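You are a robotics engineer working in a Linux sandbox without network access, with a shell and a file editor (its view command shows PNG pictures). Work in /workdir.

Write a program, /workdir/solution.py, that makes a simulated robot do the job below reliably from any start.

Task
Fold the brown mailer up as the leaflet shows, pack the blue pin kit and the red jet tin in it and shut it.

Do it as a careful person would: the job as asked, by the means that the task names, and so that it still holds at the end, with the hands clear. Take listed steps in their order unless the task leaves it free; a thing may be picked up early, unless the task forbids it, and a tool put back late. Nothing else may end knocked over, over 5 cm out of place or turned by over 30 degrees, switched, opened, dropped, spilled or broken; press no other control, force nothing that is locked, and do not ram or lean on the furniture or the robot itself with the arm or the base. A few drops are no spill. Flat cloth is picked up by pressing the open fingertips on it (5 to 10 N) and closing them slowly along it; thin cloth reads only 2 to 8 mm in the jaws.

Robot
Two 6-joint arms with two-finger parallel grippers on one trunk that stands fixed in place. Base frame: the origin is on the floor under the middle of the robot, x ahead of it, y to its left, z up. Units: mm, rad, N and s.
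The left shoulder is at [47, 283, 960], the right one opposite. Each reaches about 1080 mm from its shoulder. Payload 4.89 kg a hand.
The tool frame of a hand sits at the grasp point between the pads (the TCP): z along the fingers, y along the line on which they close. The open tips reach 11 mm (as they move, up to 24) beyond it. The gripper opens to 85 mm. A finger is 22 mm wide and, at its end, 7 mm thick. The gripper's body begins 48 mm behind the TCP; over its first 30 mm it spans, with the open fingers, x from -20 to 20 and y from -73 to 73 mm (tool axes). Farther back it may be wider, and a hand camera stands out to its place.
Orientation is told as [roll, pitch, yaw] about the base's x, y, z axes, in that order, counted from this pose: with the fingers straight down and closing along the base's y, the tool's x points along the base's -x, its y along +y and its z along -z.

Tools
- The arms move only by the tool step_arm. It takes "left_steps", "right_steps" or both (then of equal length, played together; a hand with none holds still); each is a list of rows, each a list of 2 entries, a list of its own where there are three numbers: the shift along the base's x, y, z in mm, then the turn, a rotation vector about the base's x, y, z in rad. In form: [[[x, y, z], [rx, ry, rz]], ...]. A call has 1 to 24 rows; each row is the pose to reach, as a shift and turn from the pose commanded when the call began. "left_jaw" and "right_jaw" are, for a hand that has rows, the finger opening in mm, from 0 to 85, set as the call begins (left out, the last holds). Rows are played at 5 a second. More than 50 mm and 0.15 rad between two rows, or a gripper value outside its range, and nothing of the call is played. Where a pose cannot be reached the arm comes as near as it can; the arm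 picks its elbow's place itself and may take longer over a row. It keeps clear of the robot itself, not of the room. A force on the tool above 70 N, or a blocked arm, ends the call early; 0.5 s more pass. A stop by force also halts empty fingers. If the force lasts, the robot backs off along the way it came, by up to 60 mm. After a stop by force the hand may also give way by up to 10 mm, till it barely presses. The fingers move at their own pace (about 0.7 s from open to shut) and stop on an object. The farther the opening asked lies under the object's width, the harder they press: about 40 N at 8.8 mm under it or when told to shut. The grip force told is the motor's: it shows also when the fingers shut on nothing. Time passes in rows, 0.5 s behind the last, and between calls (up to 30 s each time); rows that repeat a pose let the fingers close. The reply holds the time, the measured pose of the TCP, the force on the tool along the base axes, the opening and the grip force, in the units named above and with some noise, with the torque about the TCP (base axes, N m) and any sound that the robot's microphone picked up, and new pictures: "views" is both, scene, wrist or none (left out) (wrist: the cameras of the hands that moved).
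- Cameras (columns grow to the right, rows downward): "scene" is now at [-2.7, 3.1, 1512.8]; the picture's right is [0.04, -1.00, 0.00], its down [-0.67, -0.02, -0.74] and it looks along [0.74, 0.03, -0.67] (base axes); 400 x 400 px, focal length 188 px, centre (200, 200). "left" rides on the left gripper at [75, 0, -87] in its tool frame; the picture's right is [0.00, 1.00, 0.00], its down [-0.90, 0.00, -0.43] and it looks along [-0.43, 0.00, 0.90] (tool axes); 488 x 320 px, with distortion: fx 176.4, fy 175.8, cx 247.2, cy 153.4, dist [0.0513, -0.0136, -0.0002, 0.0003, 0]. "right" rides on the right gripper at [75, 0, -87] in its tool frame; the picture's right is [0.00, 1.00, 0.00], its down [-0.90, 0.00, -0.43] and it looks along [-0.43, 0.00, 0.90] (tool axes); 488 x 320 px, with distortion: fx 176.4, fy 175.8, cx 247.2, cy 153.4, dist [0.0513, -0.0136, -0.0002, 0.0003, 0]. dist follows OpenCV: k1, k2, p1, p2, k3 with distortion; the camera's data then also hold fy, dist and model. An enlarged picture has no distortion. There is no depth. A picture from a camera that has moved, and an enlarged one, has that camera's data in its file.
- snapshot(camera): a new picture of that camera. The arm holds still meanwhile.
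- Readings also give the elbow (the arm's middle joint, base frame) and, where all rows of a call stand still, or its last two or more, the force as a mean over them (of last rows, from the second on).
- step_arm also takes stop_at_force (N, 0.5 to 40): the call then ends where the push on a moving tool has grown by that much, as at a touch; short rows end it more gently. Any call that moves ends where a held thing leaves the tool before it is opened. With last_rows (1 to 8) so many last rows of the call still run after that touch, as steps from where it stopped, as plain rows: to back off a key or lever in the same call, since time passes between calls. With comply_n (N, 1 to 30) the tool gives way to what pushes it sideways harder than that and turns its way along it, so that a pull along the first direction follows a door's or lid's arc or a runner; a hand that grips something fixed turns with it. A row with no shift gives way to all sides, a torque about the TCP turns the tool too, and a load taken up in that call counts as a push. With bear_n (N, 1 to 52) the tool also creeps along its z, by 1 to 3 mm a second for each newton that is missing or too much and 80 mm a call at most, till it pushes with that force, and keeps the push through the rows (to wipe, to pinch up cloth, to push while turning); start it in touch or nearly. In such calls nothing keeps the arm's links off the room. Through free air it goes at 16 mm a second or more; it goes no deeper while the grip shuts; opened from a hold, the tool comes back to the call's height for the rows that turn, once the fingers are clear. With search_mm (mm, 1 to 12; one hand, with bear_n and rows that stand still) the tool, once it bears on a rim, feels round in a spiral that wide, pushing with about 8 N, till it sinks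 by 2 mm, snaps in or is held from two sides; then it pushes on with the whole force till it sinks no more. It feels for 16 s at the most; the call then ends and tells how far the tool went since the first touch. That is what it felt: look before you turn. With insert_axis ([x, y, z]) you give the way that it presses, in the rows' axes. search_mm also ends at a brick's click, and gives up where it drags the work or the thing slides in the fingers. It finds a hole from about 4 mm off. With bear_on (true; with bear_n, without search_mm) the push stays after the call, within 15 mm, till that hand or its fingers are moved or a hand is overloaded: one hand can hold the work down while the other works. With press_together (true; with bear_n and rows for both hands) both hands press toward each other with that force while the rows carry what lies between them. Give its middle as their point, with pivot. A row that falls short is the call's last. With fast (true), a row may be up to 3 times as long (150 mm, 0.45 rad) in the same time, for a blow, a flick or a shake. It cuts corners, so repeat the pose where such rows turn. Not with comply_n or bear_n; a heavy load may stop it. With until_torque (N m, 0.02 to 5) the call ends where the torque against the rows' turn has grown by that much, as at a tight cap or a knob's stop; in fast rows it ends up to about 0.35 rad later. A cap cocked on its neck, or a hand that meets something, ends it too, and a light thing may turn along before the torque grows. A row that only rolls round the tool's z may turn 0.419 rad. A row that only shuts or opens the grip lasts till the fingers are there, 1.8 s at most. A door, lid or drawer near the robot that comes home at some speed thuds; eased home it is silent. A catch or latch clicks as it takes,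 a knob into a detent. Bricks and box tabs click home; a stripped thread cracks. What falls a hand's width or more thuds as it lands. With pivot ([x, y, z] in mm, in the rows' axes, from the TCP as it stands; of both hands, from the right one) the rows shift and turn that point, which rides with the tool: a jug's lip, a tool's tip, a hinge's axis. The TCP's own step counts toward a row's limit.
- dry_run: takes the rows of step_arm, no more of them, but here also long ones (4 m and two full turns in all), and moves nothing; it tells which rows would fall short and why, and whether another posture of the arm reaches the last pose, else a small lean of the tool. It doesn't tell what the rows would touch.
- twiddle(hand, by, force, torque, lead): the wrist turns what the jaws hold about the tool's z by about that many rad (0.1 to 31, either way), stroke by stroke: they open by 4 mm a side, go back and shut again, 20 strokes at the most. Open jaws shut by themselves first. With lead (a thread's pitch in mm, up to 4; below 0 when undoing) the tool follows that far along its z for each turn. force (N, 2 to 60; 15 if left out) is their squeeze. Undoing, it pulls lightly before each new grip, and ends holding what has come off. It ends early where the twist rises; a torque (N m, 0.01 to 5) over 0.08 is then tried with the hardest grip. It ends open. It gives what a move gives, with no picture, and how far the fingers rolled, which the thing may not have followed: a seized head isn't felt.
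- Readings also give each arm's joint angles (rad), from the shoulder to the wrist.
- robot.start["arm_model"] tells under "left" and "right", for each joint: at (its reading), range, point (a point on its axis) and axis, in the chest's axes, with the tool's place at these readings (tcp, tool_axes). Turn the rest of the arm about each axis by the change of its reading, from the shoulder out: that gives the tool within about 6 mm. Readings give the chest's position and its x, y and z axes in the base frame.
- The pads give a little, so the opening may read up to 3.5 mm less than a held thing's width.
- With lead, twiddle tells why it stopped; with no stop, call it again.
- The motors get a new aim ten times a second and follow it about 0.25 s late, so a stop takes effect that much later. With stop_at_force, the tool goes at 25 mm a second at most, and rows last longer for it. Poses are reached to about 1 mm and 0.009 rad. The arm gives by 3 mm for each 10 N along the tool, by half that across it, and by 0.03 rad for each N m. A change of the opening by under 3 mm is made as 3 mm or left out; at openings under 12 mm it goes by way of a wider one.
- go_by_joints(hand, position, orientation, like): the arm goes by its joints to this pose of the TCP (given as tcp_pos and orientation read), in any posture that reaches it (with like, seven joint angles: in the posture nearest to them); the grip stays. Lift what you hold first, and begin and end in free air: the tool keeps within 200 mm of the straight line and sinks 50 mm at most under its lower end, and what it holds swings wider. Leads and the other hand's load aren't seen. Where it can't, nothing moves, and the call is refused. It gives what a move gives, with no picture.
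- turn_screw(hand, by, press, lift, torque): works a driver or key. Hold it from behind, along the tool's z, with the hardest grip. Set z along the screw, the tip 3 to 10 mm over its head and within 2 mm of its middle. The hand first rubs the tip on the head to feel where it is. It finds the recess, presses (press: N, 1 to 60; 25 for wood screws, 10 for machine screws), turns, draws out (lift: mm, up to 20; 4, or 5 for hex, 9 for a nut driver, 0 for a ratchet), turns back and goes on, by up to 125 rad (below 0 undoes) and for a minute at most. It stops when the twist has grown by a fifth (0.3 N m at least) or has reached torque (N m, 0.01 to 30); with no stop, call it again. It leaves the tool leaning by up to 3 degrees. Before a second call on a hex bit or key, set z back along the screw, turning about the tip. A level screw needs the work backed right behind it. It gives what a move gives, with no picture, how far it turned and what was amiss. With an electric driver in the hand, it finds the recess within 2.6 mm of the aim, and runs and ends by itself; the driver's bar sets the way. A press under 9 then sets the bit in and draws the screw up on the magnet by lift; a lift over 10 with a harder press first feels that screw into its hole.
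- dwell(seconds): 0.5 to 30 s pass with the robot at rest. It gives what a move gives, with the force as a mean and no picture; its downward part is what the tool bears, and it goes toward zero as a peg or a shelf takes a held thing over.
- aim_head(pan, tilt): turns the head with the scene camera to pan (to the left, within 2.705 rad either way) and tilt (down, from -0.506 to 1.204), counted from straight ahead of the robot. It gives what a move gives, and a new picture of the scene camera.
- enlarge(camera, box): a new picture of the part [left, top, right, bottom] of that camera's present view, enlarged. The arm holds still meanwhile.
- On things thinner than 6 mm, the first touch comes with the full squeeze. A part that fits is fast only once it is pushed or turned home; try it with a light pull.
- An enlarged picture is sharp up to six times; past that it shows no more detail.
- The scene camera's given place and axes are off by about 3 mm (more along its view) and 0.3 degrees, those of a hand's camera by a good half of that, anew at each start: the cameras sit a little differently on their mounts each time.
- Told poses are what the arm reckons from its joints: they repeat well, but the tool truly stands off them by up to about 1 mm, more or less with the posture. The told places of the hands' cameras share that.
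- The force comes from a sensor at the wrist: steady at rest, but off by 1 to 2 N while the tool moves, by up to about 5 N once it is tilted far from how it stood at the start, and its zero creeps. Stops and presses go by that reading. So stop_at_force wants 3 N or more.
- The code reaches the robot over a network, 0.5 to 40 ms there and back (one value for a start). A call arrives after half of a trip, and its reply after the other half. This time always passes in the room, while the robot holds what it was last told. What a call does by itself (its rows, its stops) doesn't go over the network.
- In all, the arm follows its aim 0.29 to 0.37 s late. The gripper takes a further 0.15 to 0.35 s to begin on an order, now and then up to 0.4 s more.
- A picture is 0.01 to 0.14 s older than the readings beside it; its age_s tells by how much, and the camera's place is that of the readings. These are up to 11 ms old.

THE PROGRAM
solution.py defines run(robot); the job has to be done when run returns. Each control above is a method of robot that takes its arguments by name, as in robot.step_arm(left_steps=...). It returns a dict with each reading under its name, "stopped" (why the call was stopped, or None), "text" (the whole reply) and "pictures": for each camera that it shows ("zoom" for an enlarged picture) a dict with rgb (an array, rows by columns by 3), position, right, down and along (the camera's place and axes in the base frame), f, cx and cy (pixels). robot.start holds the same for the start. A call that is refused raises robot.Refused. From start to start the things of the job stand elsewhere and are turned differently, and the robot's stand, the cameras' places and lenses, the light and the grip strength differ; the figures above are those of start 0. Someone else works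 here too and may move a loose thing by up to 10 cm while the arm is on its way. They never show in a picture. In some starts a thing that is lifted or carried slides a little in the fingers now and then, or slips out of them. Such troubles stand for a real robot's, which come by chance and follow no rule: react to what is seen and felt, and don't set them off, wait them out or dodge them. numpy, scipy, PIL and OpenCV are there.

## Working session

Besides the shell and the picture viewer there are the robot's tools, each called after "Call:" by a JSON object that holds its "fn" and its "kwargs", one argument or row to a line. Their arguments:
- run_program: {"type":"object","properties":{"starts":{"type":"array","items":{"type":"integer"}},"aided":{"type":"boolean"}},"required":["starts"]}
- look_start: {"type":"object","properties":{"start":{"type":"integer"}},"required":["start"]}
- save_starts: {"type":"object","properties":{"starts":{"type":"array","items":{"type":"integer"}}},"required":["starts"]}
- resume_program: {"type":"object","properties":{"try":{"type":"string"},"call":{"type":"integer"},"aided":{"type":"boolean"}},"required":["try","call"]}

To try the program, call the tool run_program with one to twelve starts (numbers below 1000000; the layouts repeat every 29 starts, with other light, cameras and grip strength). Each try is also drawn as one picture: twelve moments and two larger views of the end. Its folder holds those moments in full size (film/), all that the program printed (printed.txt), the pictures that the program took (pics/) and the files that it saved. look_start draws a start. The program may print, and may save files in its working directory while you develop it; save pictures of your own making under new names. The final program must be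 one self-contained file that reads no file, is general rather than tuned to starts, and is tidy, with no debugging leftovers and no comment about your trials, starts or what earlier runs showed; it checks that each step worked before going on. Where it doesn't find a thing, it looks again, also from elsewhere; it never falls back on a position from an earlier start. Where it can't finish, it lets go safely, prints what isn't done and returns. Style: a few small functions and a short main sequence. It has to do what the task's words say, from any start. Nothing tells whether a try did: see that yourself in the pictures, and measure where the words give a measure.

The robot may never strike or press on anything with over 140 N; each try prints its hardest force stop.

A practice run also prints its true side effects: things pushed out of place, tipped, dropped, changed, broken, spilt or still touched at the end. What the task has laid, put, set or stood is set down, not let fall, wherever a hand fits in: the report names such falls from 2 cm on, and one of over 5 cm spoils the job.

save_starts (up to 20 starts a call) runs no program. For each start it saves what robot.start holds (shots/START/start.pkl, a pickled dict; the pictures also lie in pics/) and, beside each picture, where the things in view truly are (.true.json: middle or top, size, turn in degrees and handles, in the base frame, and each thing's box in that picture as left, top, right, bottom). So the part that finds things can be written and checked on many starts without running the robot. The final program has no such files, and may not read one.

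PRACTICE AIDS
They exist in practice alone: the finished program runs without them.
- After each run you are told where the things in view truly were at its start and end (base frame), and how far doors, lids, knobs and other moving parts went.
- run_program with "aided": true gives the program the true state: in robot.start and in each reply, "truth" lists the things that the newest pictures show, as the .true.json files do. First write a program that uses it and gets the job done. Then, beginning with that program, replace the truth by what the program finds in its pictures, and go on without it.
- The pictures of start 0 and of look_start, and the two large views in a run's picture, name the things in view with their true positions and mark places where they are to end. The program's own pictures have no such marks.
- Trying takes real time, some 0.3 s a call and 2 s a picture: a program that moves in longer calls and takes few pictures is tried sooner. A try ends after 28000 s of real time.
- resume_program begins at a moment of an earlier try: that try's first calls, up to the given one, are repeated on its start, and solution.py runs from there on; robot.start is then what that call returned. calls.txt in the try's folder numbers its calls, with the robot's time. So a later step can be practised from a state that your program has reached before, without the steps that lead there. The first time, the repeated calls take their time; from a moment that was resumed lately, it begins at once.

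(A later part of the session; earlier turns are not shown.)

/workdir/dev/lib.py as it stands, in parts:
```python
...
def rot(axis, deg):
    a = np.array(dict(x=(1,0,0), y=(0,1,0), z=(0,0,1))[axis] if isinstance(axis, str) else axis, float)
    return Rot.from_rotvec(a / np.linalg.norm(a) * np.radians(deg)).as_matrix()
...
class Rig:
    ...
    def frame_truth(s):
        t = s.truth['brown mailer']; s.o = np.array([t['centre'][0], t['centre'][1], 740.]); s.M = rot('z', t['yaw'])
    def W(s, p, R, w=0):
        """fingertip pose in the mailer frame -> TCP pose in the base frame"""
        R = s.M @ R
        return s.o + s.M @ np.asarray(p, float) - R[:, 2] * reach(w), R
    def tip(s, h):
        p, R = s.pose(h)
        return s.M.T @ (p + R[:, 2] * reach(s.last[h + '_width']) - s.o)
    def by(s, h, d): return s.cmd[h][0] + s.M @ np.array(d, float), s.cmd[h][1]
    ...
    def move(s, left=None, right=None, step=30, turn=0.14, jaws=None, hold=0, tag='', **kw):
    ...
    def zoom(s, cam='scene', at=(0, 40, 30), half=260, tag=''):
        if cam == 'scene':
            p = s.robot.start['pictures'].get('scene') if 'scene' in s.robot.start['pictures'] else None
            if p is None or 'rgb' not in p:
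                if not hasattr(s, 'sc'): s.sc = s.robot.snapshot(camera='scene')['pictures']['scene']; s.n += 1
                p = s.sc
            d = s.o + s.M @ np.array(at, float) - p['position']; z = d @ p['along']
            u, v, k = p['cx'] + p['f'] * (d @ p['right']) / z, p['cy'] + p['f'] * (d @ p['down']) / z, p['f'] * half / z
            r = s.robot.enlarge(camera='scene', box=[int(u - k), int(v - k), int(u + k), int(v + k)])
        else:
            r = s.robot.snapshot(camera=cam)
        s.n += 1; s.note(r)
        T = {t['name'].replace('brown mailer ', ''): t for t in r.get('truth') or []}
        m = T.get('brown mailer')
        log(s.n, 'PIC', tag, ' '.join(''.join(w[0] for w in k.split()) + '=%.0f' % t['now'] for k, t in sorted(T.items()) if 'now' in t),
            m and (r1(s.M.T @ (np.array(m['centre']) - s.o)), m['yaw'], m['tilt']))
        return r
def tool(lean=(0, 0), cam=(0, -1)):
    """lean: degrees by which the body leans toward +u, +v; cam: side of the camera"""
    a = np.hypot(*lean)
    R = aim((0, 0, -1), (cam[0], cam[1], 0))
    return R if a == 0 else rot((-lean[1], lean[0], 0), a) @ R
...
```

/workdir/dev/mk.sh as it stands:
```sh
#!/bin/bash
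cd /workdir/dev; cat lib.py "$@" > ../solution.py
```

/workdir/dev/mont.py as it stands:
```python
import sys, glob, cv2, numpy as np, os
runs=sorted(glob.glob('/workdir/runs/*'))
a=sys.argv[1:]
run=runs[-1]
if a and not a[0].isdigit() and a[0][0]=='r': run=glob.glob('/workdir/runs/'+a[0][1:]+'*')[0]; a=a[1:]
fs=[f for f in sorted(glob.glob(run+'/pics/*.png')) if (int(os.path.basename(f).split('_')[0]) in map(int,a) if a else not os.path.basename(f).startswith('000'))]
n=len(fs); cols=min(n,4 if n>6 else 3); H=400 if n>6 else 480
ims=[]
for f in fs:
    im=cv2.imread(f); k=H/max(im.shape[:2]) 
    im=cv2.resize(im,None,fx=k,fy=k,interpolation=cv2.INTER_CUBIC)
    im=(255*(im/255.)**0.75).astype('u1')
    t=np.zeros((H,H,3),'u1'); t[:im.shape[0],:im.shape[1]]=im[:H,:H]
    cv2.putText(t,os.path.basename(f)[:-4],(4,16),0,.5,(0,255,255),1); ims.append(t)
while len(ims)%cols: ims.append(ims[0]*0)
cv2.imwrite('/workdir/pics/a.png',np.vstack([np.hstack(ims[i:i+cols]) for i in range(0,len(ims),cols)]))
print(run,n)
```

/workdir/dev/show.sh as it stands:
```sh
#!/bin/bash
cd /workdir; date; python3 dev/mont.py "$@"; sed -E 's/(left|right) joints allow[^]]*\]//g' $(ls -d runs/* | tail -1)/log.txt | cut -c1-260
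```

```bash
/workdir/dev/show.sh
```

```text
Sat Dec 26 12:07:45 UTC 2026
/workdir/runs/008_start2 9
1  t4 l[29.2, 39.7, 19.7] w0.0 F[-0.3, -0.4, 1.6] r[29.5, -140.1, 12.2] w0.0 F[0.5, 0.6, 0.5]  
2 table t6 l[29.2, 39.7, 19.9] w0.0 F[-0.6, -0.7, 1.5] r[29.0, -139.9, 0.4] w0.0 F[0.1, 0.8, 0.7]  stopped in row 8 (right hand): 
3  t8 l[29.2, 39.7, 19.9] w0.0 F[-0.2, -0.7, 1.9] r[29.0, -139.9, 0.4] w0.0 F[0.3, 0.9, 0.3] 
4 pin t10 l[29.5, 39.9, 8.7] w0.0 F[-0.4, -0.6, 2.2] r[29.0, -139.9, 0.4] w0.0 F[-0.0, 0.8, 0.4]  stopped in row 8 (left hand): 
5  t11 l[29.5, 40.0, 8.4] w0.0 F[-1.7, -4.8, 17.3] r[29.0, -140.2, 0.6] w0.0 F[0.3, 0.7, 0.1] 
6 PIC  bw=0 fw=0 lbe=0 lfe=-0 low=0 lwt=-0 l=-0 rbe=0 rfe=0 rlw=0 row=0 rwt=-0 ([0.1, 1.0, 1.0], -85.0, 0)
7 push t12 l[29.5, 40.0, 8.4] w0.0 F[-1.7, -5.2, 17.0] r[29.5, -131.1, 0.7] w0.0 F[-0.1, 0.6, 0.2] 
8 push t14 l[29.4, 41.1, 8.5] w0.0 F[-1.8, -1.2, 16.8] r[29.0, -128.0, 0.6] w0.0 F[0.9, -5.7, 1.3] 
9  t16 l[28.7, 43.0, 8.5] w0.0 F[-1.3, 3.7, 14.9] r[29.4, -109.7, 21.8] w0.0 F[0.2, -0.1, -0.2] 
10 PIC  bw=0 fw=-0 lbe=0 lfe=0 low=0 lwt=-0 l=-0 rbe=0 rfe=0 rlw=0 row=0 rwt=-0 ([-0.5, 6.1, 1.0], -85.0, 0)
11  t19 l[28.6, 42.9, 8.5] w0.0 F[-1.5, 3.6, 14.8] r[29.6, -94.6, 34.7] w0.0 F[-0.8, -0.7, 0.1] 
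12 PIC  bw=0 fw=-0 lbe=0 lfe=0 low=0 lwt=-0 l=-0 rbe=0 rfe=0 rlw=0 row=0 rwt=-0 ([-0.5, 6.1, 1.0], -85.0, 0)
13  t21 l[28.6, 42.7, 8.5] w0.0 F[-1.4, 3.3, 14.9] r[29.3, -135.0, 34.5] w0.0 F[0.1, -0.1, -0.1] 
14 PIC  bw=0 fw=-0 lbe=0 lfe=0 low=0 lwt=-0 l=-0 rbe=0 rfe=0 rlw=0 row=0 rwt=-0 ([-0.5, 6.1, 1.0], -85.0, 0)
15  t22 l[28.7, 42.7, 8.5] w0.0 F[-1.2, 3.0, 14.9] r[29.1, -115.2, 7.7] w0.0 F[-0.3, -0.6, 0.3] 
16  t25 l[28.7, 42.6, 8.5] w0.0 F[-1.1, 3.2, 14.9] r[29.4, -69.1, 35.0] w0.0 F[-0.4, -0.5, 0.0] 
17 PIC  bw=0 fw=-0 lbe=0 lfe=0 low=0 lwt=-0 l=-0 rbe=0 rfe=0 rlw=0 row=0 rwt=-0 ([-0.5, 6.1, 1.0], -85.0, 0)
18  t28 l[28.7, 42.6, 8.5] w0.0 F[-1.7, 2.5, 14.8] r[29.7, -134.9, 34.5] w0.0 F[-0.6, -0.1, 0.1] 
19 PIC  bw=0 fw=-0 lbe=0 lfe=0 low=0 lwt=-0 l=-0 rbe=0 rfe=0 rlw=0 row=0 rwt=-0 ([-0.5, 6.1, 1.0], -85.0, 0)
20  t29 l[28.7, 42.5, 8.5] w0.0 F[-1.3, 2.6, 14.8] r[29.6, -115.0, 7.7] w0.0 F[-0.2, -0.2, -0.3] 
21  t32 l[28.7, 42.5, 8.5] w0.0 F[-1.4, 2.4, 14.9] r[29.4, -50.0, 34.9] w0.0 F[0.3, -1.0, 0.0] 
22 PIC  bw=0 fw=-0 lbe=0 lfe=0 low=0 l=-0 rbe=0 rfe=0 riw=-0 rlw=0 row=0 rwt=-0 ([-0.5, 6.1, 1.0], -85.0, 0)
23  t35 l[28.8, 42.4, 8.5] w0.0 F[-1.9, 2.5, 15.1] r[29.3, -135.1, 35.0] w0.0 F[-0.4, -0.4, -0.1] 
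24 PIC  bw=0 fw=-0 lbe=0 lfe=0 low=0 lwt=-0 l=-0 rbe=0 rfe=0 rlw=0 row=0 rwt=-0 ([-0.5, 6.1, 1.0], -85.0, 0)
25  t37 l[28.8, 42.4, 8.5] w0.0 F[-1.3, 2.4, 15.0] r[29.4, -115.2, 7.7] w0.0 F[-0.6, -0.4, 0.3] 
26 PIC  bw=0 fw=-0 lbe=0 lfe=0 low=0 lwt=-0 l=-0 rbe=0 rfe=0 rlw=0 row=0 rwt=-0 ([-0.5, 6.1, 1.0], -85.0, 0)
```

View /workdir/pics/a.png

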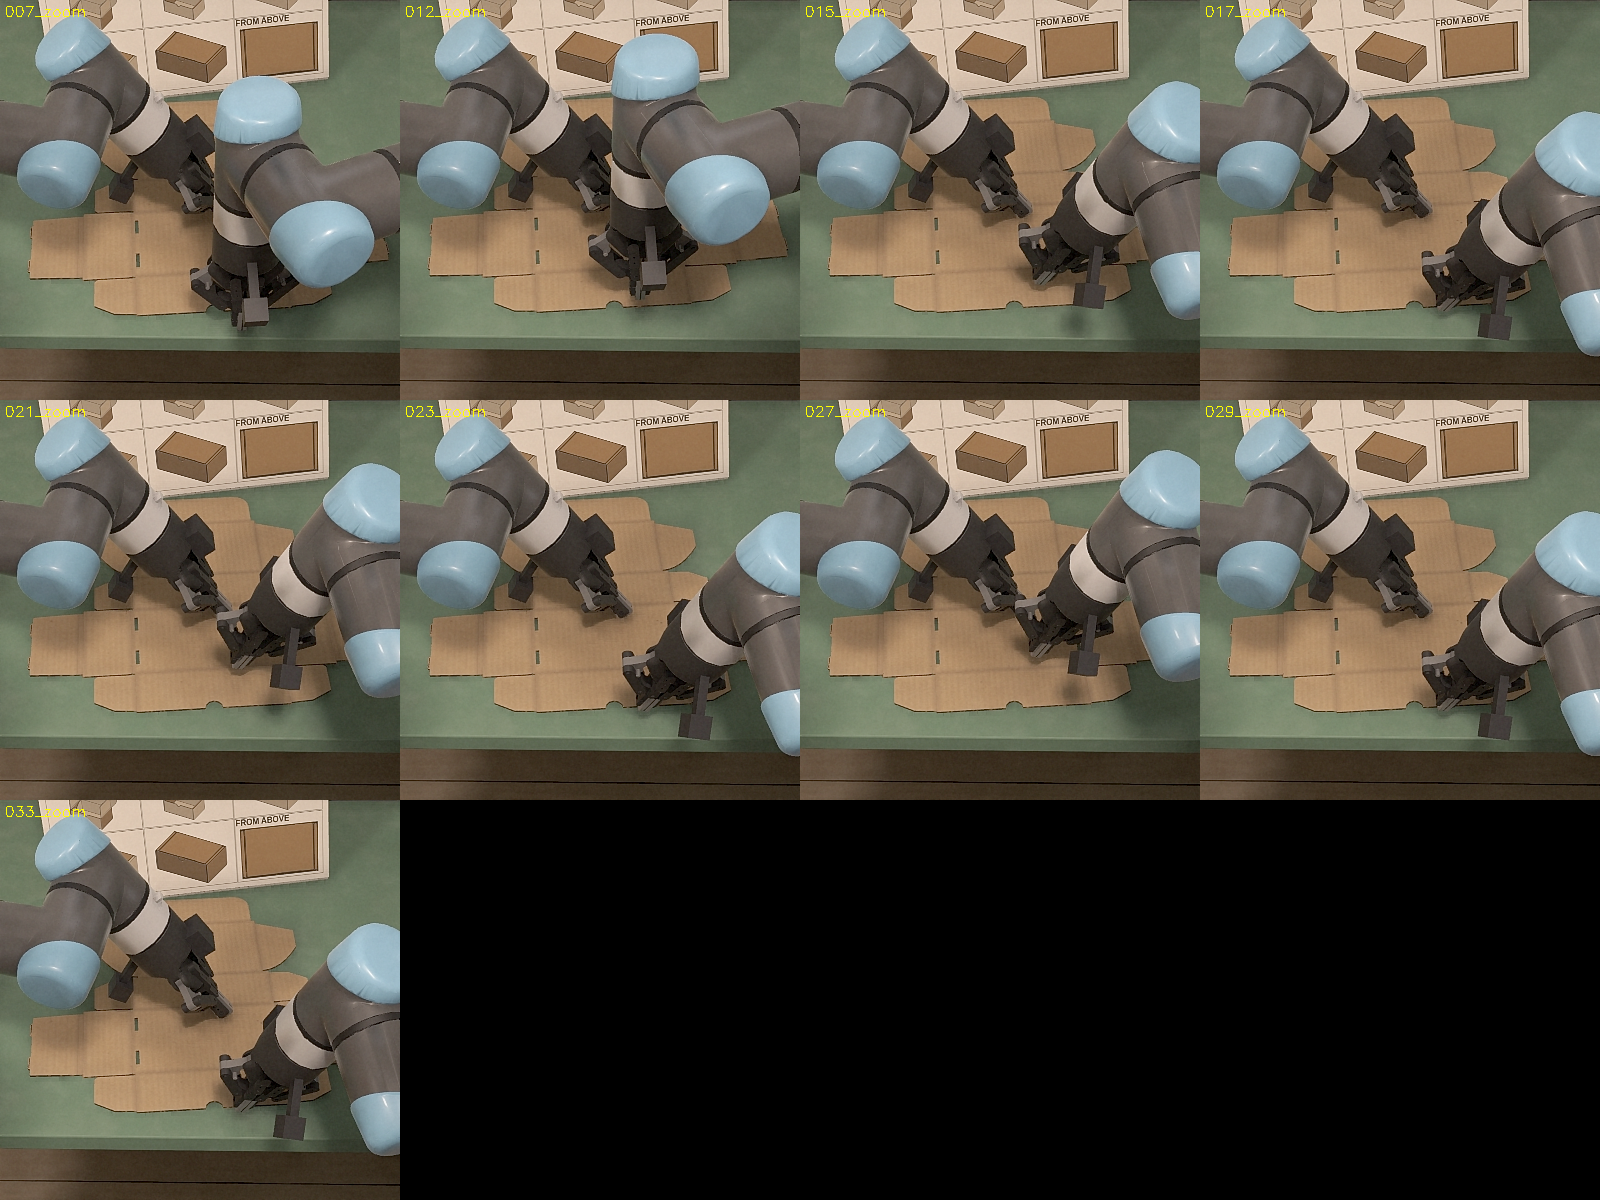

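```bash
cd /workdir; python3 - <<'EOF'
s=open('dev/lib.py').read()
s=s.replace("""        else:
            r = s.robot.snapshot(camera=cam)""","""        elif half < 150:
            r = s.robot.enlarge(camera=cam, box=[int(247 - half), int(182 - half * .655), int(247 + half), int(182 + half * .655)])
        else:
            r = s.robot.snapshot(camera=cam)""")
open('dev/lib.py','w').write(s)
EOF
cat > dev/e2.py <<'EOF'
def run(robot):
    g = Rig(robot); g.frame_truth(); W = g.W
    RR = tool((0, 0), cam=(1, 0))
    RL = rot('y', -35) @ tool(cam=(-1, 0))
    U = 30
    g.move(left=[W((U, 30, 120), RL, 0), W((U, 30, 20), RL, 0)], right=[W((U, -140, 120), RR), W((U, -140, 8), RR)], jaws={'left': 0, 'right': 0}, step=40, hold=2)
    g.move(right=[W((U, -140, -6), RR)], step=2, stop_at_force=4, tag='table')
    z0 = g.tip('right')[2]
    g.move(right=[W((U, -140, z0), RR)], hold=2)
    g.move(left=[g.by('left', (0, 0, -25))], step=2, stop_at_force=4, tag='pin')
    g.move(left=[g.by('left', (0, 0, -10))], hold=2)
    g.move(right=[W((U, -127, z0), RR)], hold=1, tag='push')
    g.zoom('right', half=40)
    g.move(right=[W((U, -120, z0), RR)], step=2, hold=2, tag='push')
    g.zoom('right', half=40)
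    for k in range(7):
        g.move(right=[g.by('right', (0, 0.3 + 0.1 * k, 2))], hold=2); g.zoom('right', half=40)
    g.move(right=[g.by('right', (0, 10, 2))], step=3, hold=2); g.zoom('right', half=40)
EOF
dev/mk.sh e2.py; sed -i 's/t=np.zeros((H,H,3)/t=np.zeros((H if any(cv2.imread(q).shape[0]==400 for q in fs) else int(H*.66),H,3)/' dev/mont.py
```

```text
(no output)
```

Call:
{"fn": "run_program", "kwargs": {
  "starts": [2],
  "aided": true
}}

```text
start 2: the program ran to its end; ended at 24 s after 25 calls; force stops 0; side effects: spares box is still touched; picture: runs/009_start2/film.png
truly, at the start (base frame, mm): brown mailer middle [708.0, 0.0, 741.0], turned -85.0 degrees; blue pin kit middle [789.0, 340.0, 749.0], turned -41.0 degrees; brown mailer inside top [712.0, 0.0, 743.0], turned -85.0 degrees; red jet tin middle [772.0, -315.0, 749.0], turned 118.0 degrees; brown mailer left inner wall middle [692.0, 199.0, 741.0], turned to 0.0 degrees (shut 90.0, open 0.0); brown mailer left wall top middle [695.0, 164.0, 741.0], turned to 0.0 degrees (shut 90.0, open 0.0); brown mailer left outer wall middle [698.0, 130.0, 741.0], turned to -0.0 degrees (shut 90.0, open 0.0); brown mailer left front ear middle [612.0, 113.0, 741.0], turned to -0.0 degrees (shut 90.0, open 0.0); brown mailer left back ear middle [785.0, 127.0, 741.0], turned to 0.0 degrees (shut 90.0, open 0.0); brown mailer left lid wing middle [874.0, 124.0, 741.0], turned to 0.0 degrees (shut 90.0, open 0.0); brown mailer right front ear middle [632.0, -127.0, 741.0], turned to -0.0 degrees (shut 90.0, open 0.0); brown mailer right inner wall middle [725.0, -198.0, 741.0], turned to 0.0 degrees (shut 90.0, open 0.0); brown mailer right wall top middle [722.0, -164.0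, 741.0], turned to 0.0 degrees (shut 90.0, open 0.0); brown mailer right outer wall middle [719.0, -129.0, 741.0], turned to -0.0 degrees (shut 90.0, open 0.0); brown mailer front wall middle [621.0, -7.0, 741.0], turned to 0.0 degrees (shut 90.0, open 0.0); brown mailer back wall middle [796.0, 7.0, 741.0], turned to -0.0 degrees (shut 90.0, open 0.0)
truly, at the end (base frame, mm): brown mailer middle [709.0, 0.0, 741.0], turned -85.0 degrees; blue pin kit middle [789.0, 340.0, 749.0], turned -41.0 degrees; brown mailer inside top [713.0, 0.0, 743.0], turned -85.0 degrees; red jet tin middle [772.0, -315.0, 749.0], turned 118.0 degrees; brown mailer front wall middle [621.0, -7.0, 741.0], turned to -0.0 degrees (shut 90.0, open 0.0); brown mailer back wall middle [797.0, 7.0, 741.0], turned to 0.0 degrees (shut 90.0, open 0.0); brown mailer right front ear middle [632.0, -127.0, 742.0], turned to 0.0 degrees (shut 90.0, open 0.0); brown mailer right outer wall middle [719.0, -130.0, 741.0], turned to 0.0 degrees (shut 90.0, open 0.0); brown mailer right back ear middle [805.0, -112.0, 741.0], turned to 0.0 degrees (shut 90.0, open 0.0); brown mailer lid middle [883.0, 14.0, 742.0], turned to -0.0 degrees (shut 90.0, open 0.0); brown mailer left back ear middle [785.0, 127.0, 742.0], turned to 0.0 degrees (shut 90.0, open 0.0); brown mailer left outer wall middle [698.0, 130.0, 741.0], turned to 0.0 degrees (shut 90.0, open 0.0); brown mailer right wall top middle [722.0, -164.0, 742.0], turned to -0.0 degrees (shut 90.0, open 0.0); brown mailer left front ear middle [613.0, 112.0, 742.0], turned to -0.0 degrees (shut 90.0, open 0.0); brown mailer right lid wing middle [892.0, -96.0, 741.0], turned to 0.0 degrees (shut 90.0, open 0.0); brown mailer left wall top middle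 [695.0, 164.0, 742.0], turned to -0.0 degrees (shut 90.0, open 0.0)
truly, parts that move: brown mailer left inner wall turns from 90 (shut) to 0 (open) degrees: 0 at the start, 0 to 0 on the way, 0 at the end; brown mailer left wall top turns from 90 (shut) to 0 (open) degrees: 0 at the start, 0 to 0 on the way, -0 at the end; brown mailer left outer wall turns from 90 (shut) to 0 (open) degrees: -0 at the start, -0 to -0 on the way, 0 at the end; brown mailer left front ear turns from 90 (shut) to 0 (open) degrees: -0 at the start, -0 to -0 on the way, -0 at the end; brown mailer left back ear turns from 90 (shut) to 0 (open) degrees: 0 at the start, 0 to 0 on the way, 0 at the end; brown mailer left lid wing turns from 90 (shut) to 0 (open) degrees: 0 at the start, 0 to 0 on the way, 0 at the end; brown mailer right front ear turns from 90 (shut) to 0 (open) degrees: -0 at the start, -0 to -0 on the way, 0 at the end; brown mailer right inner wall turns from 90 (shut) to 0 (open) degrees: 0 at the start, 0 to 0 on the way, 0 at the end
```

```bash
/workdir/dev/show.sh
```

```text
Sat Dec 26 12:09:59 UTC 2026
/workdir/runs/009_start2 10
1  t4 l[29.9, 30.2, 20.0] w0.0 F[-0.3, -0.6, 1.0] r[29.5, -140.4, 8.0] w0.0 F[0.5, 0.4, 0.5]  
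2 table t6 l[29.9, 30.2, 20.0] w0.0 F[-0.3, -0.6, 1.1] r[29.5, -140.1, 0.4] w0.0 F[0.5, 0.6, 1.2]  stopped in row 6 (right hand): 
3  t7 l[29.9, 30.2, 20.0] w0.0 F[-0.3, -0.5, 1.0] r[29.5, -140.1, 0.4] w0.0 F[0.1, 0.6, 0.7] 
4 pin t9 l[29.9, 29.9, 9.0] w0.0 F[0.3, -0.8, 2.0] r[29.5, -140.1, 0.4] w0.0 F[0.1, 0.5, 0.3]  stopped in row 8 (left hand): 
5  t10 l[29.8, 30.0, 8.6] w0.0 F[-1.1, -5.9, 21.1] r[29.5, -140.5, 0.7] w0.0 F[0.2, 0.8, 0.4] 
6 push t12 l[29.8, 30.0, 8.6] w0.0 F[-1.2, -6.0, 21.2] r[29.1, -127.3, 0.7] w0.0 F[0.0, 0.1, 0.2] 
7 PIC  bw=0 fw=0 lbe=0 lfe=-0 low=0 lwt=-0 l=-0 rbe=0 rfe=0 rlw=0 row=0 rwt=-0 ([0.1, 1.0, 1.0], -85.0, 0)
8 push t13 l[29.8, 30.0, 8.6] w0.0 F[-1.1, -5.4, 20.7] r[29.0, -121.0, 3.0] w0.0 F[0.4, -3.1, 5.9] 
9 PIC  bw=0 fw=-0 lbe=0 lfe=0 low=0 lwt=-0 l=-0 rbe=0 rfe=0 rlw=0 row=0 rwt=-0 ([0.1, 1.0, 1.0], -85.0, 0)
10  t15 l[29.8, 30.0, 8.6] w0.0 F[-1.0, -5.4, 21.1] r[29.0, -120.3, 3.1] w0.0 F[0.3, -0.9, 2.7] 
11 PIC  bw=0 fw=-0 lbe=0 lfe=0 low=0 lwt=-0 l=-0 rbe=0 rfe=0 rlw=0 row=0 rwt=-0 ([0.1, 1.0, 1.0], -85.0, 0)
12  t16 l[29.8, 30.1, 8.6] w0.0 F[-1.3, -5.5, 20.9] r[30.1, -119.8, 4.3] w0.0 F[0.4, 0.9, 0.2] 
13 PIC  bw=0 fw=-0 lbe=0 lfe=0 low=0 lwt=-0 l=-0 rbe=0 rfe=0 rlw=0 row=0 rwt=-0 ([0.1, 1.0, 1.0], -85.0, 0)
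14  t17 l[29.8, 30.1, 8.6] w0.0 F[-1.0, -5.4, 21.2] r[30.0, -119.1, 7.1] w0.0 F[0.4, 1.0, -0.1] 
15 PIC  bw=0 fw=-0 lbe=0 lfe=0 low=0 lwt=-0 l=-0 rbe=0 rfe=0 rlw=0 row=0 rwt=-0 ([0.1, 1.0, 1.0], -85.0, 0)
16  t18 l[29.8, 30.1, 8.6] w0.0 F[-1.2, -5.1, 20.9] r[29.9, -118.5, 8.6] w0.0 F[0.2, 0.4, 0.3] 
17 PIC  bw=0 fw=-0 lbe=0 lfe=0 low=0 lwt=-0 l=-0 rbe=0 rfe=0 rlw=0 row=0 rwt=-0 ([0.1, 1.0, 1.0], -85.0, 0)
18  t20 l[29.8, 30.1, 8.6] w0.0 F[-1.1, -5.5, 20.7] r[29.1, -117.7, 10.9] w0.0 F[0.1, 0.8, 0.2] 
19 PIC  bw=0 fw=-0 lbe=0 lfe=0 low=0 lwt=-0 l=-0 rbe=0 rfe=0 rlw=0 row=0 rwt=-0 ([0.1, 1.0, 1.0], -85.0, 0)
20  t21 l[29.8, 30.2, 8.6] w0.0 F[-1.0, -5.3, 21.3] r[28.9, -117.2, 12.2] w0.0 F[0.4, 0.7, 0.0] 
21 PIC  bw=0 fw=-0 lbe=0 lfe=-0 low=0 lwt=-0 l=-0 rbe=0 rfe=0 rlw=0 row=0 rwt=-0 ([0.1, 1.0, 1.0], -85.0, 0)
22  t22 l[29.9, 30.2, 8.6] w0.0 F[-1.2, -5.3, 21.0] r[29.1, -116.4, 14.7] w0.0 F[0.5, 0.6, 0.0] 
23 PIC  bw=0 fw=-0 lbe=0 lfe=-0 low=0 lwt=-0 l=-0 rbe=0 rfe=0 rlw=0 row=0 rwt=-0 ([0.1, 1.0, 1.0], -85.0, 0)
24  t24 l[29.9, 30.2, 8.6] w0.0 F[-1.0, -5.0, 21.0] r[29.6, -106.4, 17.0] w0.0 F[0.5, 0.5, 0.4] 
25 PIC  bw=0 fw=-0 lbe=0 lfe=-0 low=0 lwt=-0 l=-0 rbe=0 rfe=0 rlw=0 row=0 rwt=-0 ([0.1, 1.0, 1.0], -85.0, 0)
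```

View /workdir/pics/a.png

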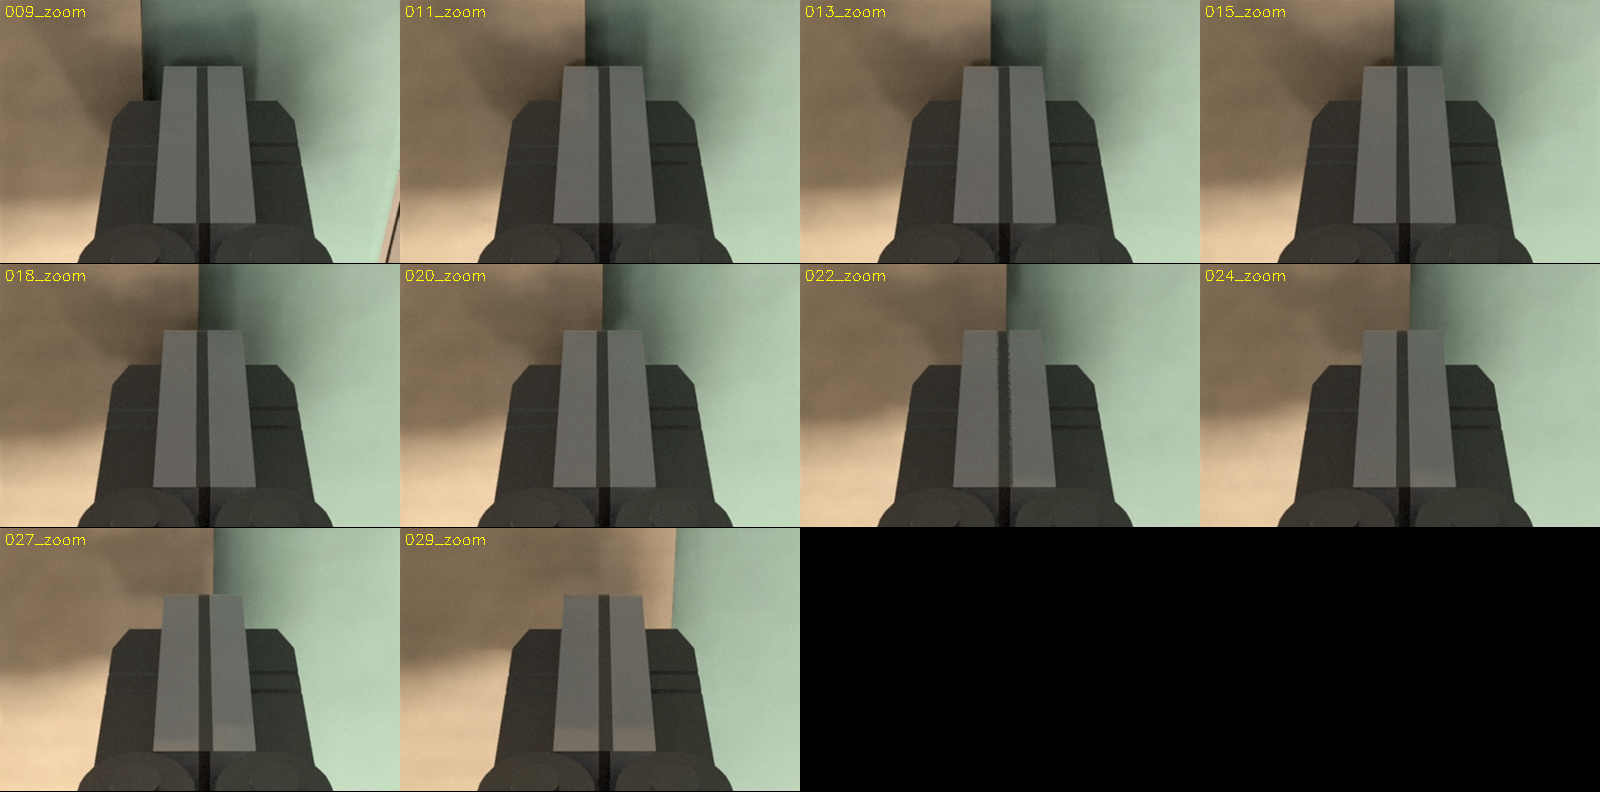

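```bash
cd /workdir; cat > dev/e2.py <<'EOF'
def run(robot):
    g = Rig(robot); g.frame_truth(); W = g.W
    RD = tool(cam=(0, -1))
    g.move(left=[W((0, 30, 120), RD, 85), W((0, 30, 12), RD, 85)], jaws={'left': 85}, step=40, hold=2)
    g.move(left=[g.by('left', (0, 0, -25))], step=2, stop_at_force=4, tag='pin')
    g.move(left=[g.by('left', (0, 0, -3))], hold=1)
    g.move(left=[(g.cmd['left'][0] + (-75, 0, 0), rot('z', -5) @ g.cmd['left'][1])], step=10, hold=2, tag='drag')
    g.move(left=[g.by('left', (0, 0, 60))], hold=1)
    g.zoom(); g.frame_truth()
    RL = rot('y', -30) @ tool(cam=(-1, 0))
    RR = tool((15, -40))
    U = 50
    g.move(left=[W((-10, 40, 60), RL, 0), W((-10, 40, 20), RL, 0)], right=[W((U, -140, 120), RR), W((U, -140, 8), RR)], jaws={'left': 0, 'right': 0}, step=40, hold=2)
    g.move(left=[g.by('left', (0, 0, -25))], step=2, stop_at_force=4, tag='pin')
    g.move(left=[g.by('left', (0, 0, -8))], hold=2)
    g.move(right=[W((U, -140, -20), RR), W((U, -110, -20), RR)], step=10, hold=1)
    def at(a, r=45):
        a = np.radians(a); d = np.array([0, -np.cos(a), np.sin(a)]); n = np.array([0, np.sin(a), np.cos(a)])
        s = 11 * abs(RR[:, 0] @ n) + 7 * abs(RR[:, 1] @ n)
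        return W(np.array([U, -56.5, 1.5]) + r * d - n * (s + 1.5), RR)
    for a in (0, 10, 20, 40):
        g.move(right=[at(a)], step=5, hold=3); g.zoom(half=200)
    for a in (60, 90, 120, 150):
        g.move(right=[at(b) for b in range(40, a + 1, 10)], step=10, hold=3); g.zoom(half=200)
        g.move(right=[at(b) for b in range(a - 10, 0, -10)], step=10, hold=3); g.zoom(half=200, tag='free')
    robot.dwell(seconds=20); g.zoom(half=200)
    g.move(right=[W((U, -150, 30), RR), W((U, -150, 120), RR)])
    RR = tool(cam=(1, 0))
    g.move(right=[W((250, 0, 120), RR), W((250, 0, 8), RR)], step=40, hold=2)
    g.move(right=[W((250, 0, -6), RR)], step=2, stop_at_force=4, tag='table')
    z0 = g.tip('right')[2]
    g.move(right=[W((241, 0, z0), RR)], hold=1)
    g.move(right=[W((237.5, 0, z0), RR)], step=2, hold=2, tag='push')
    for k in range(4):
        g.move(right=[g.by('right', (-0.3 - 0.4 * k, 0, 5))], step=3, hold=2); g.zoom(half=200)
EOF
dev/mk.sh e2.py
```

```text
(no output)
```

Call:
{"fn": "run_program", "kwargs": {
  "starts": [2],
  "aided": true
}}

```text
start 2: the program ran to its end; ended at 90 s after 49 calls; force stops 0; side effects: spares box is still touched; picture: runs/010_start2/film.png
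truly, at the start (base frame, mm): brown mailer middle [708.0, 0.0, 741.0], turned -85.0 degrees; blue pin kit middle [789.0, 340.0, 749.0], turned -41.0 degrees; brown mailer inside top [712.0, 0.0, 743.0], turned -85.0 degrees; red jet tin middle [772.0, -315.0, 749.0], turned 118.0 degrees; brown mailer left inner wall middle [692.0, 199.0, 741.0], turned to 0.0 degrees (shut 90.0, open 0.0); brown mailer left wall top middle [695.0, 164.0, 741.0], turned to 0.0 degrees (shut 90.0, open 0.0); brown mailer left outer wall middle [698.0, 130.0, 741.0], turned to -0.0 degrees (shut 90.0, open 0.0); brown mailer left front ear middle [612.0, 113.0, 741.0], turned to -0.0 degrees (shut 90.0, open 0.0); brown mailer left back ear middle [785.0, 127.0, 741.0], turned to 0.0 degrees (shut 90.0, open 0.0); brown mailer left lid wing middle [874.0, 124.0, 741.0], turned to 0.0 degrees (shut 90.0, open 0.0); brown mailer right front ear middle [632.0, -127.0, 741.0], turned to -0.0 degrees (shut 90.0, open 0.0); brown mailer right inner wall middle [725.0, -198.0, 741.0], turned to 0.0 degrees (shut 90.0, open 0.0); brown mailer right wall top middle [722.0, -164.0, 741.0], turned to 0.0 degrees (shut 90.0, open 0.0); brown mailer right outer wall middle [719.0, -129.0, 741.0], turned to -0.0 degrees (shut 90.0, open 0.0); brown mailer front wall middle [621.0, -7.0, 741.0], turned to 0.0 degrees (shut 90.0, open 0.0); brown mailer back wall middle [796.0, 7.0, 741.0], turned to -0.0 degrees (shut 90.0, open 0.0)
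truly, at the end (base frame, mm): brown mailer middle [664.0, 7.0, 741.0], turned -84.0 degrees; blue pin kit middle [789.0, 340.0, 749.0], turned -41.0 degrees; brown mailer inside top [668.0, 8.0, 743.0], turned -84.0 degrees; red jet tin middle [772.0, -315.0, 749.0], turned 118.0 degrees; brown mailer right inner wall middle [684.0, -191.0, 743.0], turned to 0.4 degrees (shut 90.0, open 0.0); brown mailer back wall middle [752.0, 16.0, 741.0], turned to 0.0 degrees (shut 90.0, open 0.0); brown mailer right wall top middle [681.0, -157.0, 742.0], turned to 0.6 degrees (shut 90.0, open 0.0); brown mailer front wall middle [598.0, 0.0, 771.0], turned to 71.2 degrees (shut 90.0, open 0.0); brown mailer right outer wall middle [677.0, -122.0, 742.0], turned to 0.6 degrees (shut 90.0, open 0.0); brown mailer left back ear middle [738.0, 135.0, 742.0], turned to 0.2 degrees (shut 90.0, open 0.0); brown mailer left outer wall middle [650.0, 136.0, 742.0], turned to 0.0 degrees (shut 90.0, open 0.0); brown mailer right front ear middle [610.0, -119.0, 770.0], turned to -1.1 degrees (shut 90.0, open 0.0); brown mailer lid middle [837.0, 25.0, 741.0], turned to 0.0 degrees (shut 90.0, open 0.0); brown mailer right back ear middle [762.0, -103.0, 742.0], turned to 0.1 degrees (shut 90.0, open 0.0); brown mailer left front ear middle [585.0, 120.0, 770.0], turned to -1.1 degrees (shut 90.0, open 0.0); brown mailer left wall top middle [647.0, 171.0, 742.0], turned to 0.0 degrees (shut 90.0, open 0.0)
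truly, parts that move: brown mailer left inner wall turns from 90 (shut) to 0 (open) degrees: 0 at the start, 0 to 0 on the way, -0 at the end; brown mailer left wall top turns from 90 (shut) to 0 (open) degrees: 0 at the start, 0 to 0 on the way, 0 at the end; brown mailer left outer wall turns from 90 (shut) to 0 (open) degrees: -0 at the start, -0 to 1.3 on the way, 0 at the end; brown mailer left front ear turns from 90 (shut) to 0 (open) degrees: -0 at the start, -4.6 to 0.2 on the way, -1.1 at the end; brown mailer left back ear turns from 90 (shut) to 0 (open) degrees: 0 at the start, 0 to 0.2 on the way, 0.2 at the end; brown mailer left lid wing turns from 90 (shut) to 0 (open) degrees: 0 at the start, 0 to 0.1 on the way, 0.1 at the end; brown mailer right front ear turns from 90 (shut) to 0 (open) degrees: -0 at the start, -4.6 to -0 on the way, -1.1 at the end; brown mailer right inner wall turns from 90 (shut) to 0 (open) degrees: 0 at the start, 0 to 0.4 on the way, 0.4 at the end
```

```bash
/workdir/dev/show.sh
```

```text
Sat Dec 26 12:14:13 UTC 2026
/workdir/runs/010_start2 18
1  t4 l[-0.1, 30.0, 12.1] w85.2 F[0.1, 0.1, -0.1] r[230.1, -226.4, 330.9] w85.2 F[0.0, 0.2, 0.2] 
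2 pin t6 l[0.0, 30.0, 2.5] w85.2 F[-0.3, 0.1, 0.6] r[230.2, -226.5, 330.9] w85.2 F[0.0, 0.2, 0.2]  stopped in row 8 (left hand): 
3  t7 l[-0.2, 30.1, 2.4] w85.5 F[1.1, -1.1, 5.3] r[230.2, -226.6, 331.0] w85.2 F[0.0, 0.1, -0.1] 
4 drag t9 l[-6.8, -43.8, 2.1] w85.5 F[-0.1, 2.4, 6.1] r[230.2, -226.6, 330.9] w85.2 F[0.0, 0.0, -0.1] 
5  t11 l[-6.9, -45.1, 59.1] w85.2 F[-0.1, -0.2, -0.5] r[230.2, -226.4, 330.9] w85.2 F[-0.0, -0.1, 0.0] 
6 PIC  bw=-0 fw=0 lbe=0 lfe=0 liw=0 low=0 lwt=0 l=0 rbe=0 rfe=0 row=0 rwt=-0 ([-4.4, -49.8, 1.0], -86.0, 0)
7  t15 l[-10.6, 40.1, 19.4] w0.0 F[0.5, -0.8, 1.7] r[50.0, -140.4, 7.8] w0.0 F[-0.7, -1.1, -0.5]  
8 pin t17 l[-10.5, 40.1, 8.0] w0.0 F[0.4, 0.3, 2.2] r[50.1, -140.4, 7.8] w0.0 F[-0.9, -0.8, -0.4]  stopped in row 9 (left hand): 
9  t18 l[-10.4, 40.1, 7.6] w0.0 F[-1.0, -3.7, 17.7] r[50.1, -140.7, 8.0] w0.0 F[-0.9, -1.2, -0.7] 
10  t20 l[-10.4, 40.2, 7.6] w0.0 F[-0.8, -2.5, 16.7] r[49.5, -119.9, -20.0] w0.0 F[-0.4, -24.4, 1.8] 
11  t22 l[-10.3, 40.2, 7.6] w0.0 F[-0.7, -2.5, 16.7] r[49.8, -119.8, -19.5] w0.0 F[0.1, -43.9, -18.6] 
12 PIC  bw=0 fw=0 lbe=0 lfe=0 llw=0 low=0 lwt=0 l=0 rbe=0 rfe=0 row=0 rwt=-0 ([0.0, 0.0, 1.0], -86.0, 0)
13  t24 l[-10.3, 40.2, 7.6] w0.0 F[-0.5, -2.7, 17.0] r[49.2, -119.9, -14.4] w0.0 F[-2.7, -39.7, -23.9] 
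14 PIC  bw=0 fw=2 lbe=0 lfe=0 llw=0 low=0 lwt=0 l=-0 rbe=0 rfe=0 row=0 rwt=-0 ([0.0, 0.0, 1.0], -86.0, 0)
15  t26 l[-10.4, 40.3, 7.7] w0.0 F[-0.7, -3.0, 17.5] r[49.0, -119.9, -7.8] w0.0 F[-2.3, -40.3, -19.3] 
16 PIC  bw=0 fw=6 lbe=0 lfe=0 llw=0 low=0 lwt=0 l=-0 rbe=0 rfe=0 row=0 rwt=-0 ([0.0, 0.0, 2.0], -86.0, 0)
17  t28 l[-10.9, 43.8, 10.4] w0.0 F[0.1, 4.4, 20.0] r[50.5, -101.4, 20.0] w0.0 F[1.0, -7.3, -2.9] 
18 PIC  bw=8 fw=14 lbe=0 lfe=0 llw=0 low=1 lwt=0 l=0 rbe=0 rfe=0 row=1 rwt=-0 ([2.4, 5.8, 10.0], -84.0, 8)
19  t30 l[-10.9, 43.8, 10.2] w0.0 F[0.1, 4.1, 19.7] r[49.9, -91.7, 33.1] w0.0 F[-1.9, -4.1, -1.6] 
20 PIC  bw=8 fw=32 lbe=0 lfe=0 llw=0 low=1 lwt=0 l=0 rbe=0 rfe=0 row=1 rwt=-0 ([2.4, 5.8, 9.0], -84.0, 8)
21  t32 l[-10.7, 43.2, 8.1] w0.0 F[1.1, 4.1, 15.3] r[49.6, -102.8, 8.2] w0.0 F[0.7, -2.8, 21.6] 
22 PIC free bw=1 fw=24 lbe=0 lfe=0 llw=0 low=1 lwt=0 l=0 rbe=0 rfe=0 row=1 rwt=-0 ([2.3, 4.8, 2.0], -84.0, 1)
23  t35 l[-10.6, 43.4, 9.0] w0.0 F[0.7, 3.1, 18.1] r[49.2, -69.3, 45.8] w0.0 F[-2.5, -5.5, -2.4] 
24 PIC  bw=5 fw=70 lbe=0 lfe=0 llw=0 low=1 lwt=0 l=0 rbe=0 rfe=0 row=1 rwt=-0 ([2.3, 4.8, 6.0], -84.0, 5)
25  t38 l[-10.9, 42.8, 7.8] w0.0 F[0.6, 3.6, 14.5] r[49.7, -102.9, 8.1] w0.0 F[0.2, -2.1, 22.5] 
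26 PIC free bw=0 fw=34 lbe=0 lfe=0 llw=0 low=1 lwt=0 l=-0 rbe=0 rfe=0 row=1 rwt=-0 ([2.3, 4.8, 1.0], -84.0, 0)
27  t41 l[-10.8, 42.8, 7.8] w0.0 F[0.5, 2.6, 15.4] r[49.7, -40.6, 44.3] w0.0 F[-1.1, -4.6, -1.3] 
28 PIC  bw=0 fw=110 lbe=0 lfe=0 llw=0 low=1 lwt=0 l=-0 rbe=0 rfe=0 row=1 rwt=-0 ([2.3, 4.8, 2.0], -84.0, 0)
29  t45 l[-10.8, 42.7, 7.8] w0.0 F[0.6, 3.4, 14.9] r[49.6, -104.6, 6.9] w0.0 F[-2.4, -3.6, 20.1] 
30 PIC free bw=0 fw=56 lbe=0 lfe=0 llw=0 low=1 lwt=0 l=-0 rbe=0 rfe=0 row=1 rwt=-0 ([2.3, 4.8, 1.0], -84.0, 0)
31  t49 l[-10.8, 42.6, 7.8] w0.0 F[0.7, 2.5, 15.2] r[49.6, -21.2, 30.4] w0.0 F[-0.7, -4.6, 4.6] 
32 PIC  bw=0 fw=137 lbe=0 lfe=-5 low=0 lwt=0 l=-0 rbe=0 rfe=-5 riw=-0 row=0 rwt=-0 ([2.3, 4.8, 1.0], -84.0, 0)
33  t53 l[-10.8, 42.5, 7.8] w0.0 F[0.8, 3.1, 14.9] r[49.5, -104.1, 7.0] w0.0 F[0.6, -4.6, 20.9] 
34 PIC free bw=0 fw=71 lbe=0 lfe=-1 llw=0 low=0 lwt=0 l=-0 rbe=0 rfe=-1 row=0 rwt=-0 ([2.3, 4.8, 1.0], -84.0, 0)
35 PIC  bw=0 fw=71 lbe=0 lfe=-1 llw=0 low=0 lwt=-0 l=-0 rbe=0 rfe=-1 row=0 rwt=-0 ([2.3, 3.9, 1.0], -83.0, 0)
36  t75 l[-10.6, 42.1, 7.7] w0.0 F[-0.3, 1.0, 15.4] r[49.9, -150.8, 119.9] w0.0 F[-0.8, -0.8, -0.7] 
37  t79 l[-10.6, 42.1, 7.7] w0.0 F[0.2, 0.6, 15.7] r[250.1, -0.3, 7.9] w0.0 F[0.1, 0.5, 0.4] 
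38 table t81 l[-10.7, 42.0, 8.1] w0.0 F[0.9, -1.1, 2.1] r[250.1, -0.8, 0.4] w0.0 F[0.5, 0.8, 1.2]  stopped in row 6 (right hand): 
39  t82 l[-10.9, 42.1, 8.1] w0.0 F[-0.3, -1.5, 2.4] r[241.2, -0.5, 0.5] w0.0 F[2.7, 0.7, 1.1] 
40 push t84 l[-10.8, 42.0, 8.1] w0.0 F[0.0, -1.4, 2.4] r[237.6, -0.4, 0.5] w0.0 F[1.9, 0.4, 0.4] 
41  t85 l[-10.8, 42.1, 8.1] w0.0 F[0.1, -1.6, 2.0] r[237.0, -0.6, 4.6] w0.0 F[1.2, 0.2, -0.1] 
42 PIC  bw=0 fw=71 lbe=0 lfe=-1 low=0 lwt=0 l=0 rbe=0 rfe=-1 riw=0 row=1 rwt=0 ([-6.6, 6.5, 1.0], -84.0, 0)
43  t86 l[-10.8, 42.1, 8.1] w0.0 F[-0.0, -1.8, 1.9] r[236.8, -0.4, 9.6] w0.0 F[0.3, 0.2, 0.0] 
44 PIC  bw=0 fw=71 lbe=0 lfe=-1 low=0 lwt=0 l=0 rbe=0 rfe=-1 riw=0 row=1 rwt=1 ([-6.6, 6.5, 1.0], -84.0, 0)
45  t88 l[-10.8, 42.1, 8.1] w0.0 F[-0.2, -1.6, 2.3] r[235.1, -0.3, 14.8] w0.0 F[0.9, -0.3, 0.3] 
46 PIC  bw=0 fw=71 lbe=0 lfe=-1 low=0 lwt=0 l=0 rbe=0 rfe=-1 riw=0 row=1 rwt=1 ([-6.6, 6.5, 1.0], -84.0, 0)
47  t90 l[-10.8, 42.1, 8.1] w0.0 F[0.1, -1.4, 2.3] r[234.3, -0.6, 20.1] w0.0 F[0.5, 0.8, -0.2] 
48 PIC  bw=0 fw=71 lbe=0 lfe=-1 low=0 lwt=0 l=0 rbe=0 rfe=-1 riw=0 row=1 rwt=1 ([-6.6, 6.5, 1.0], -84.0, 0)
```

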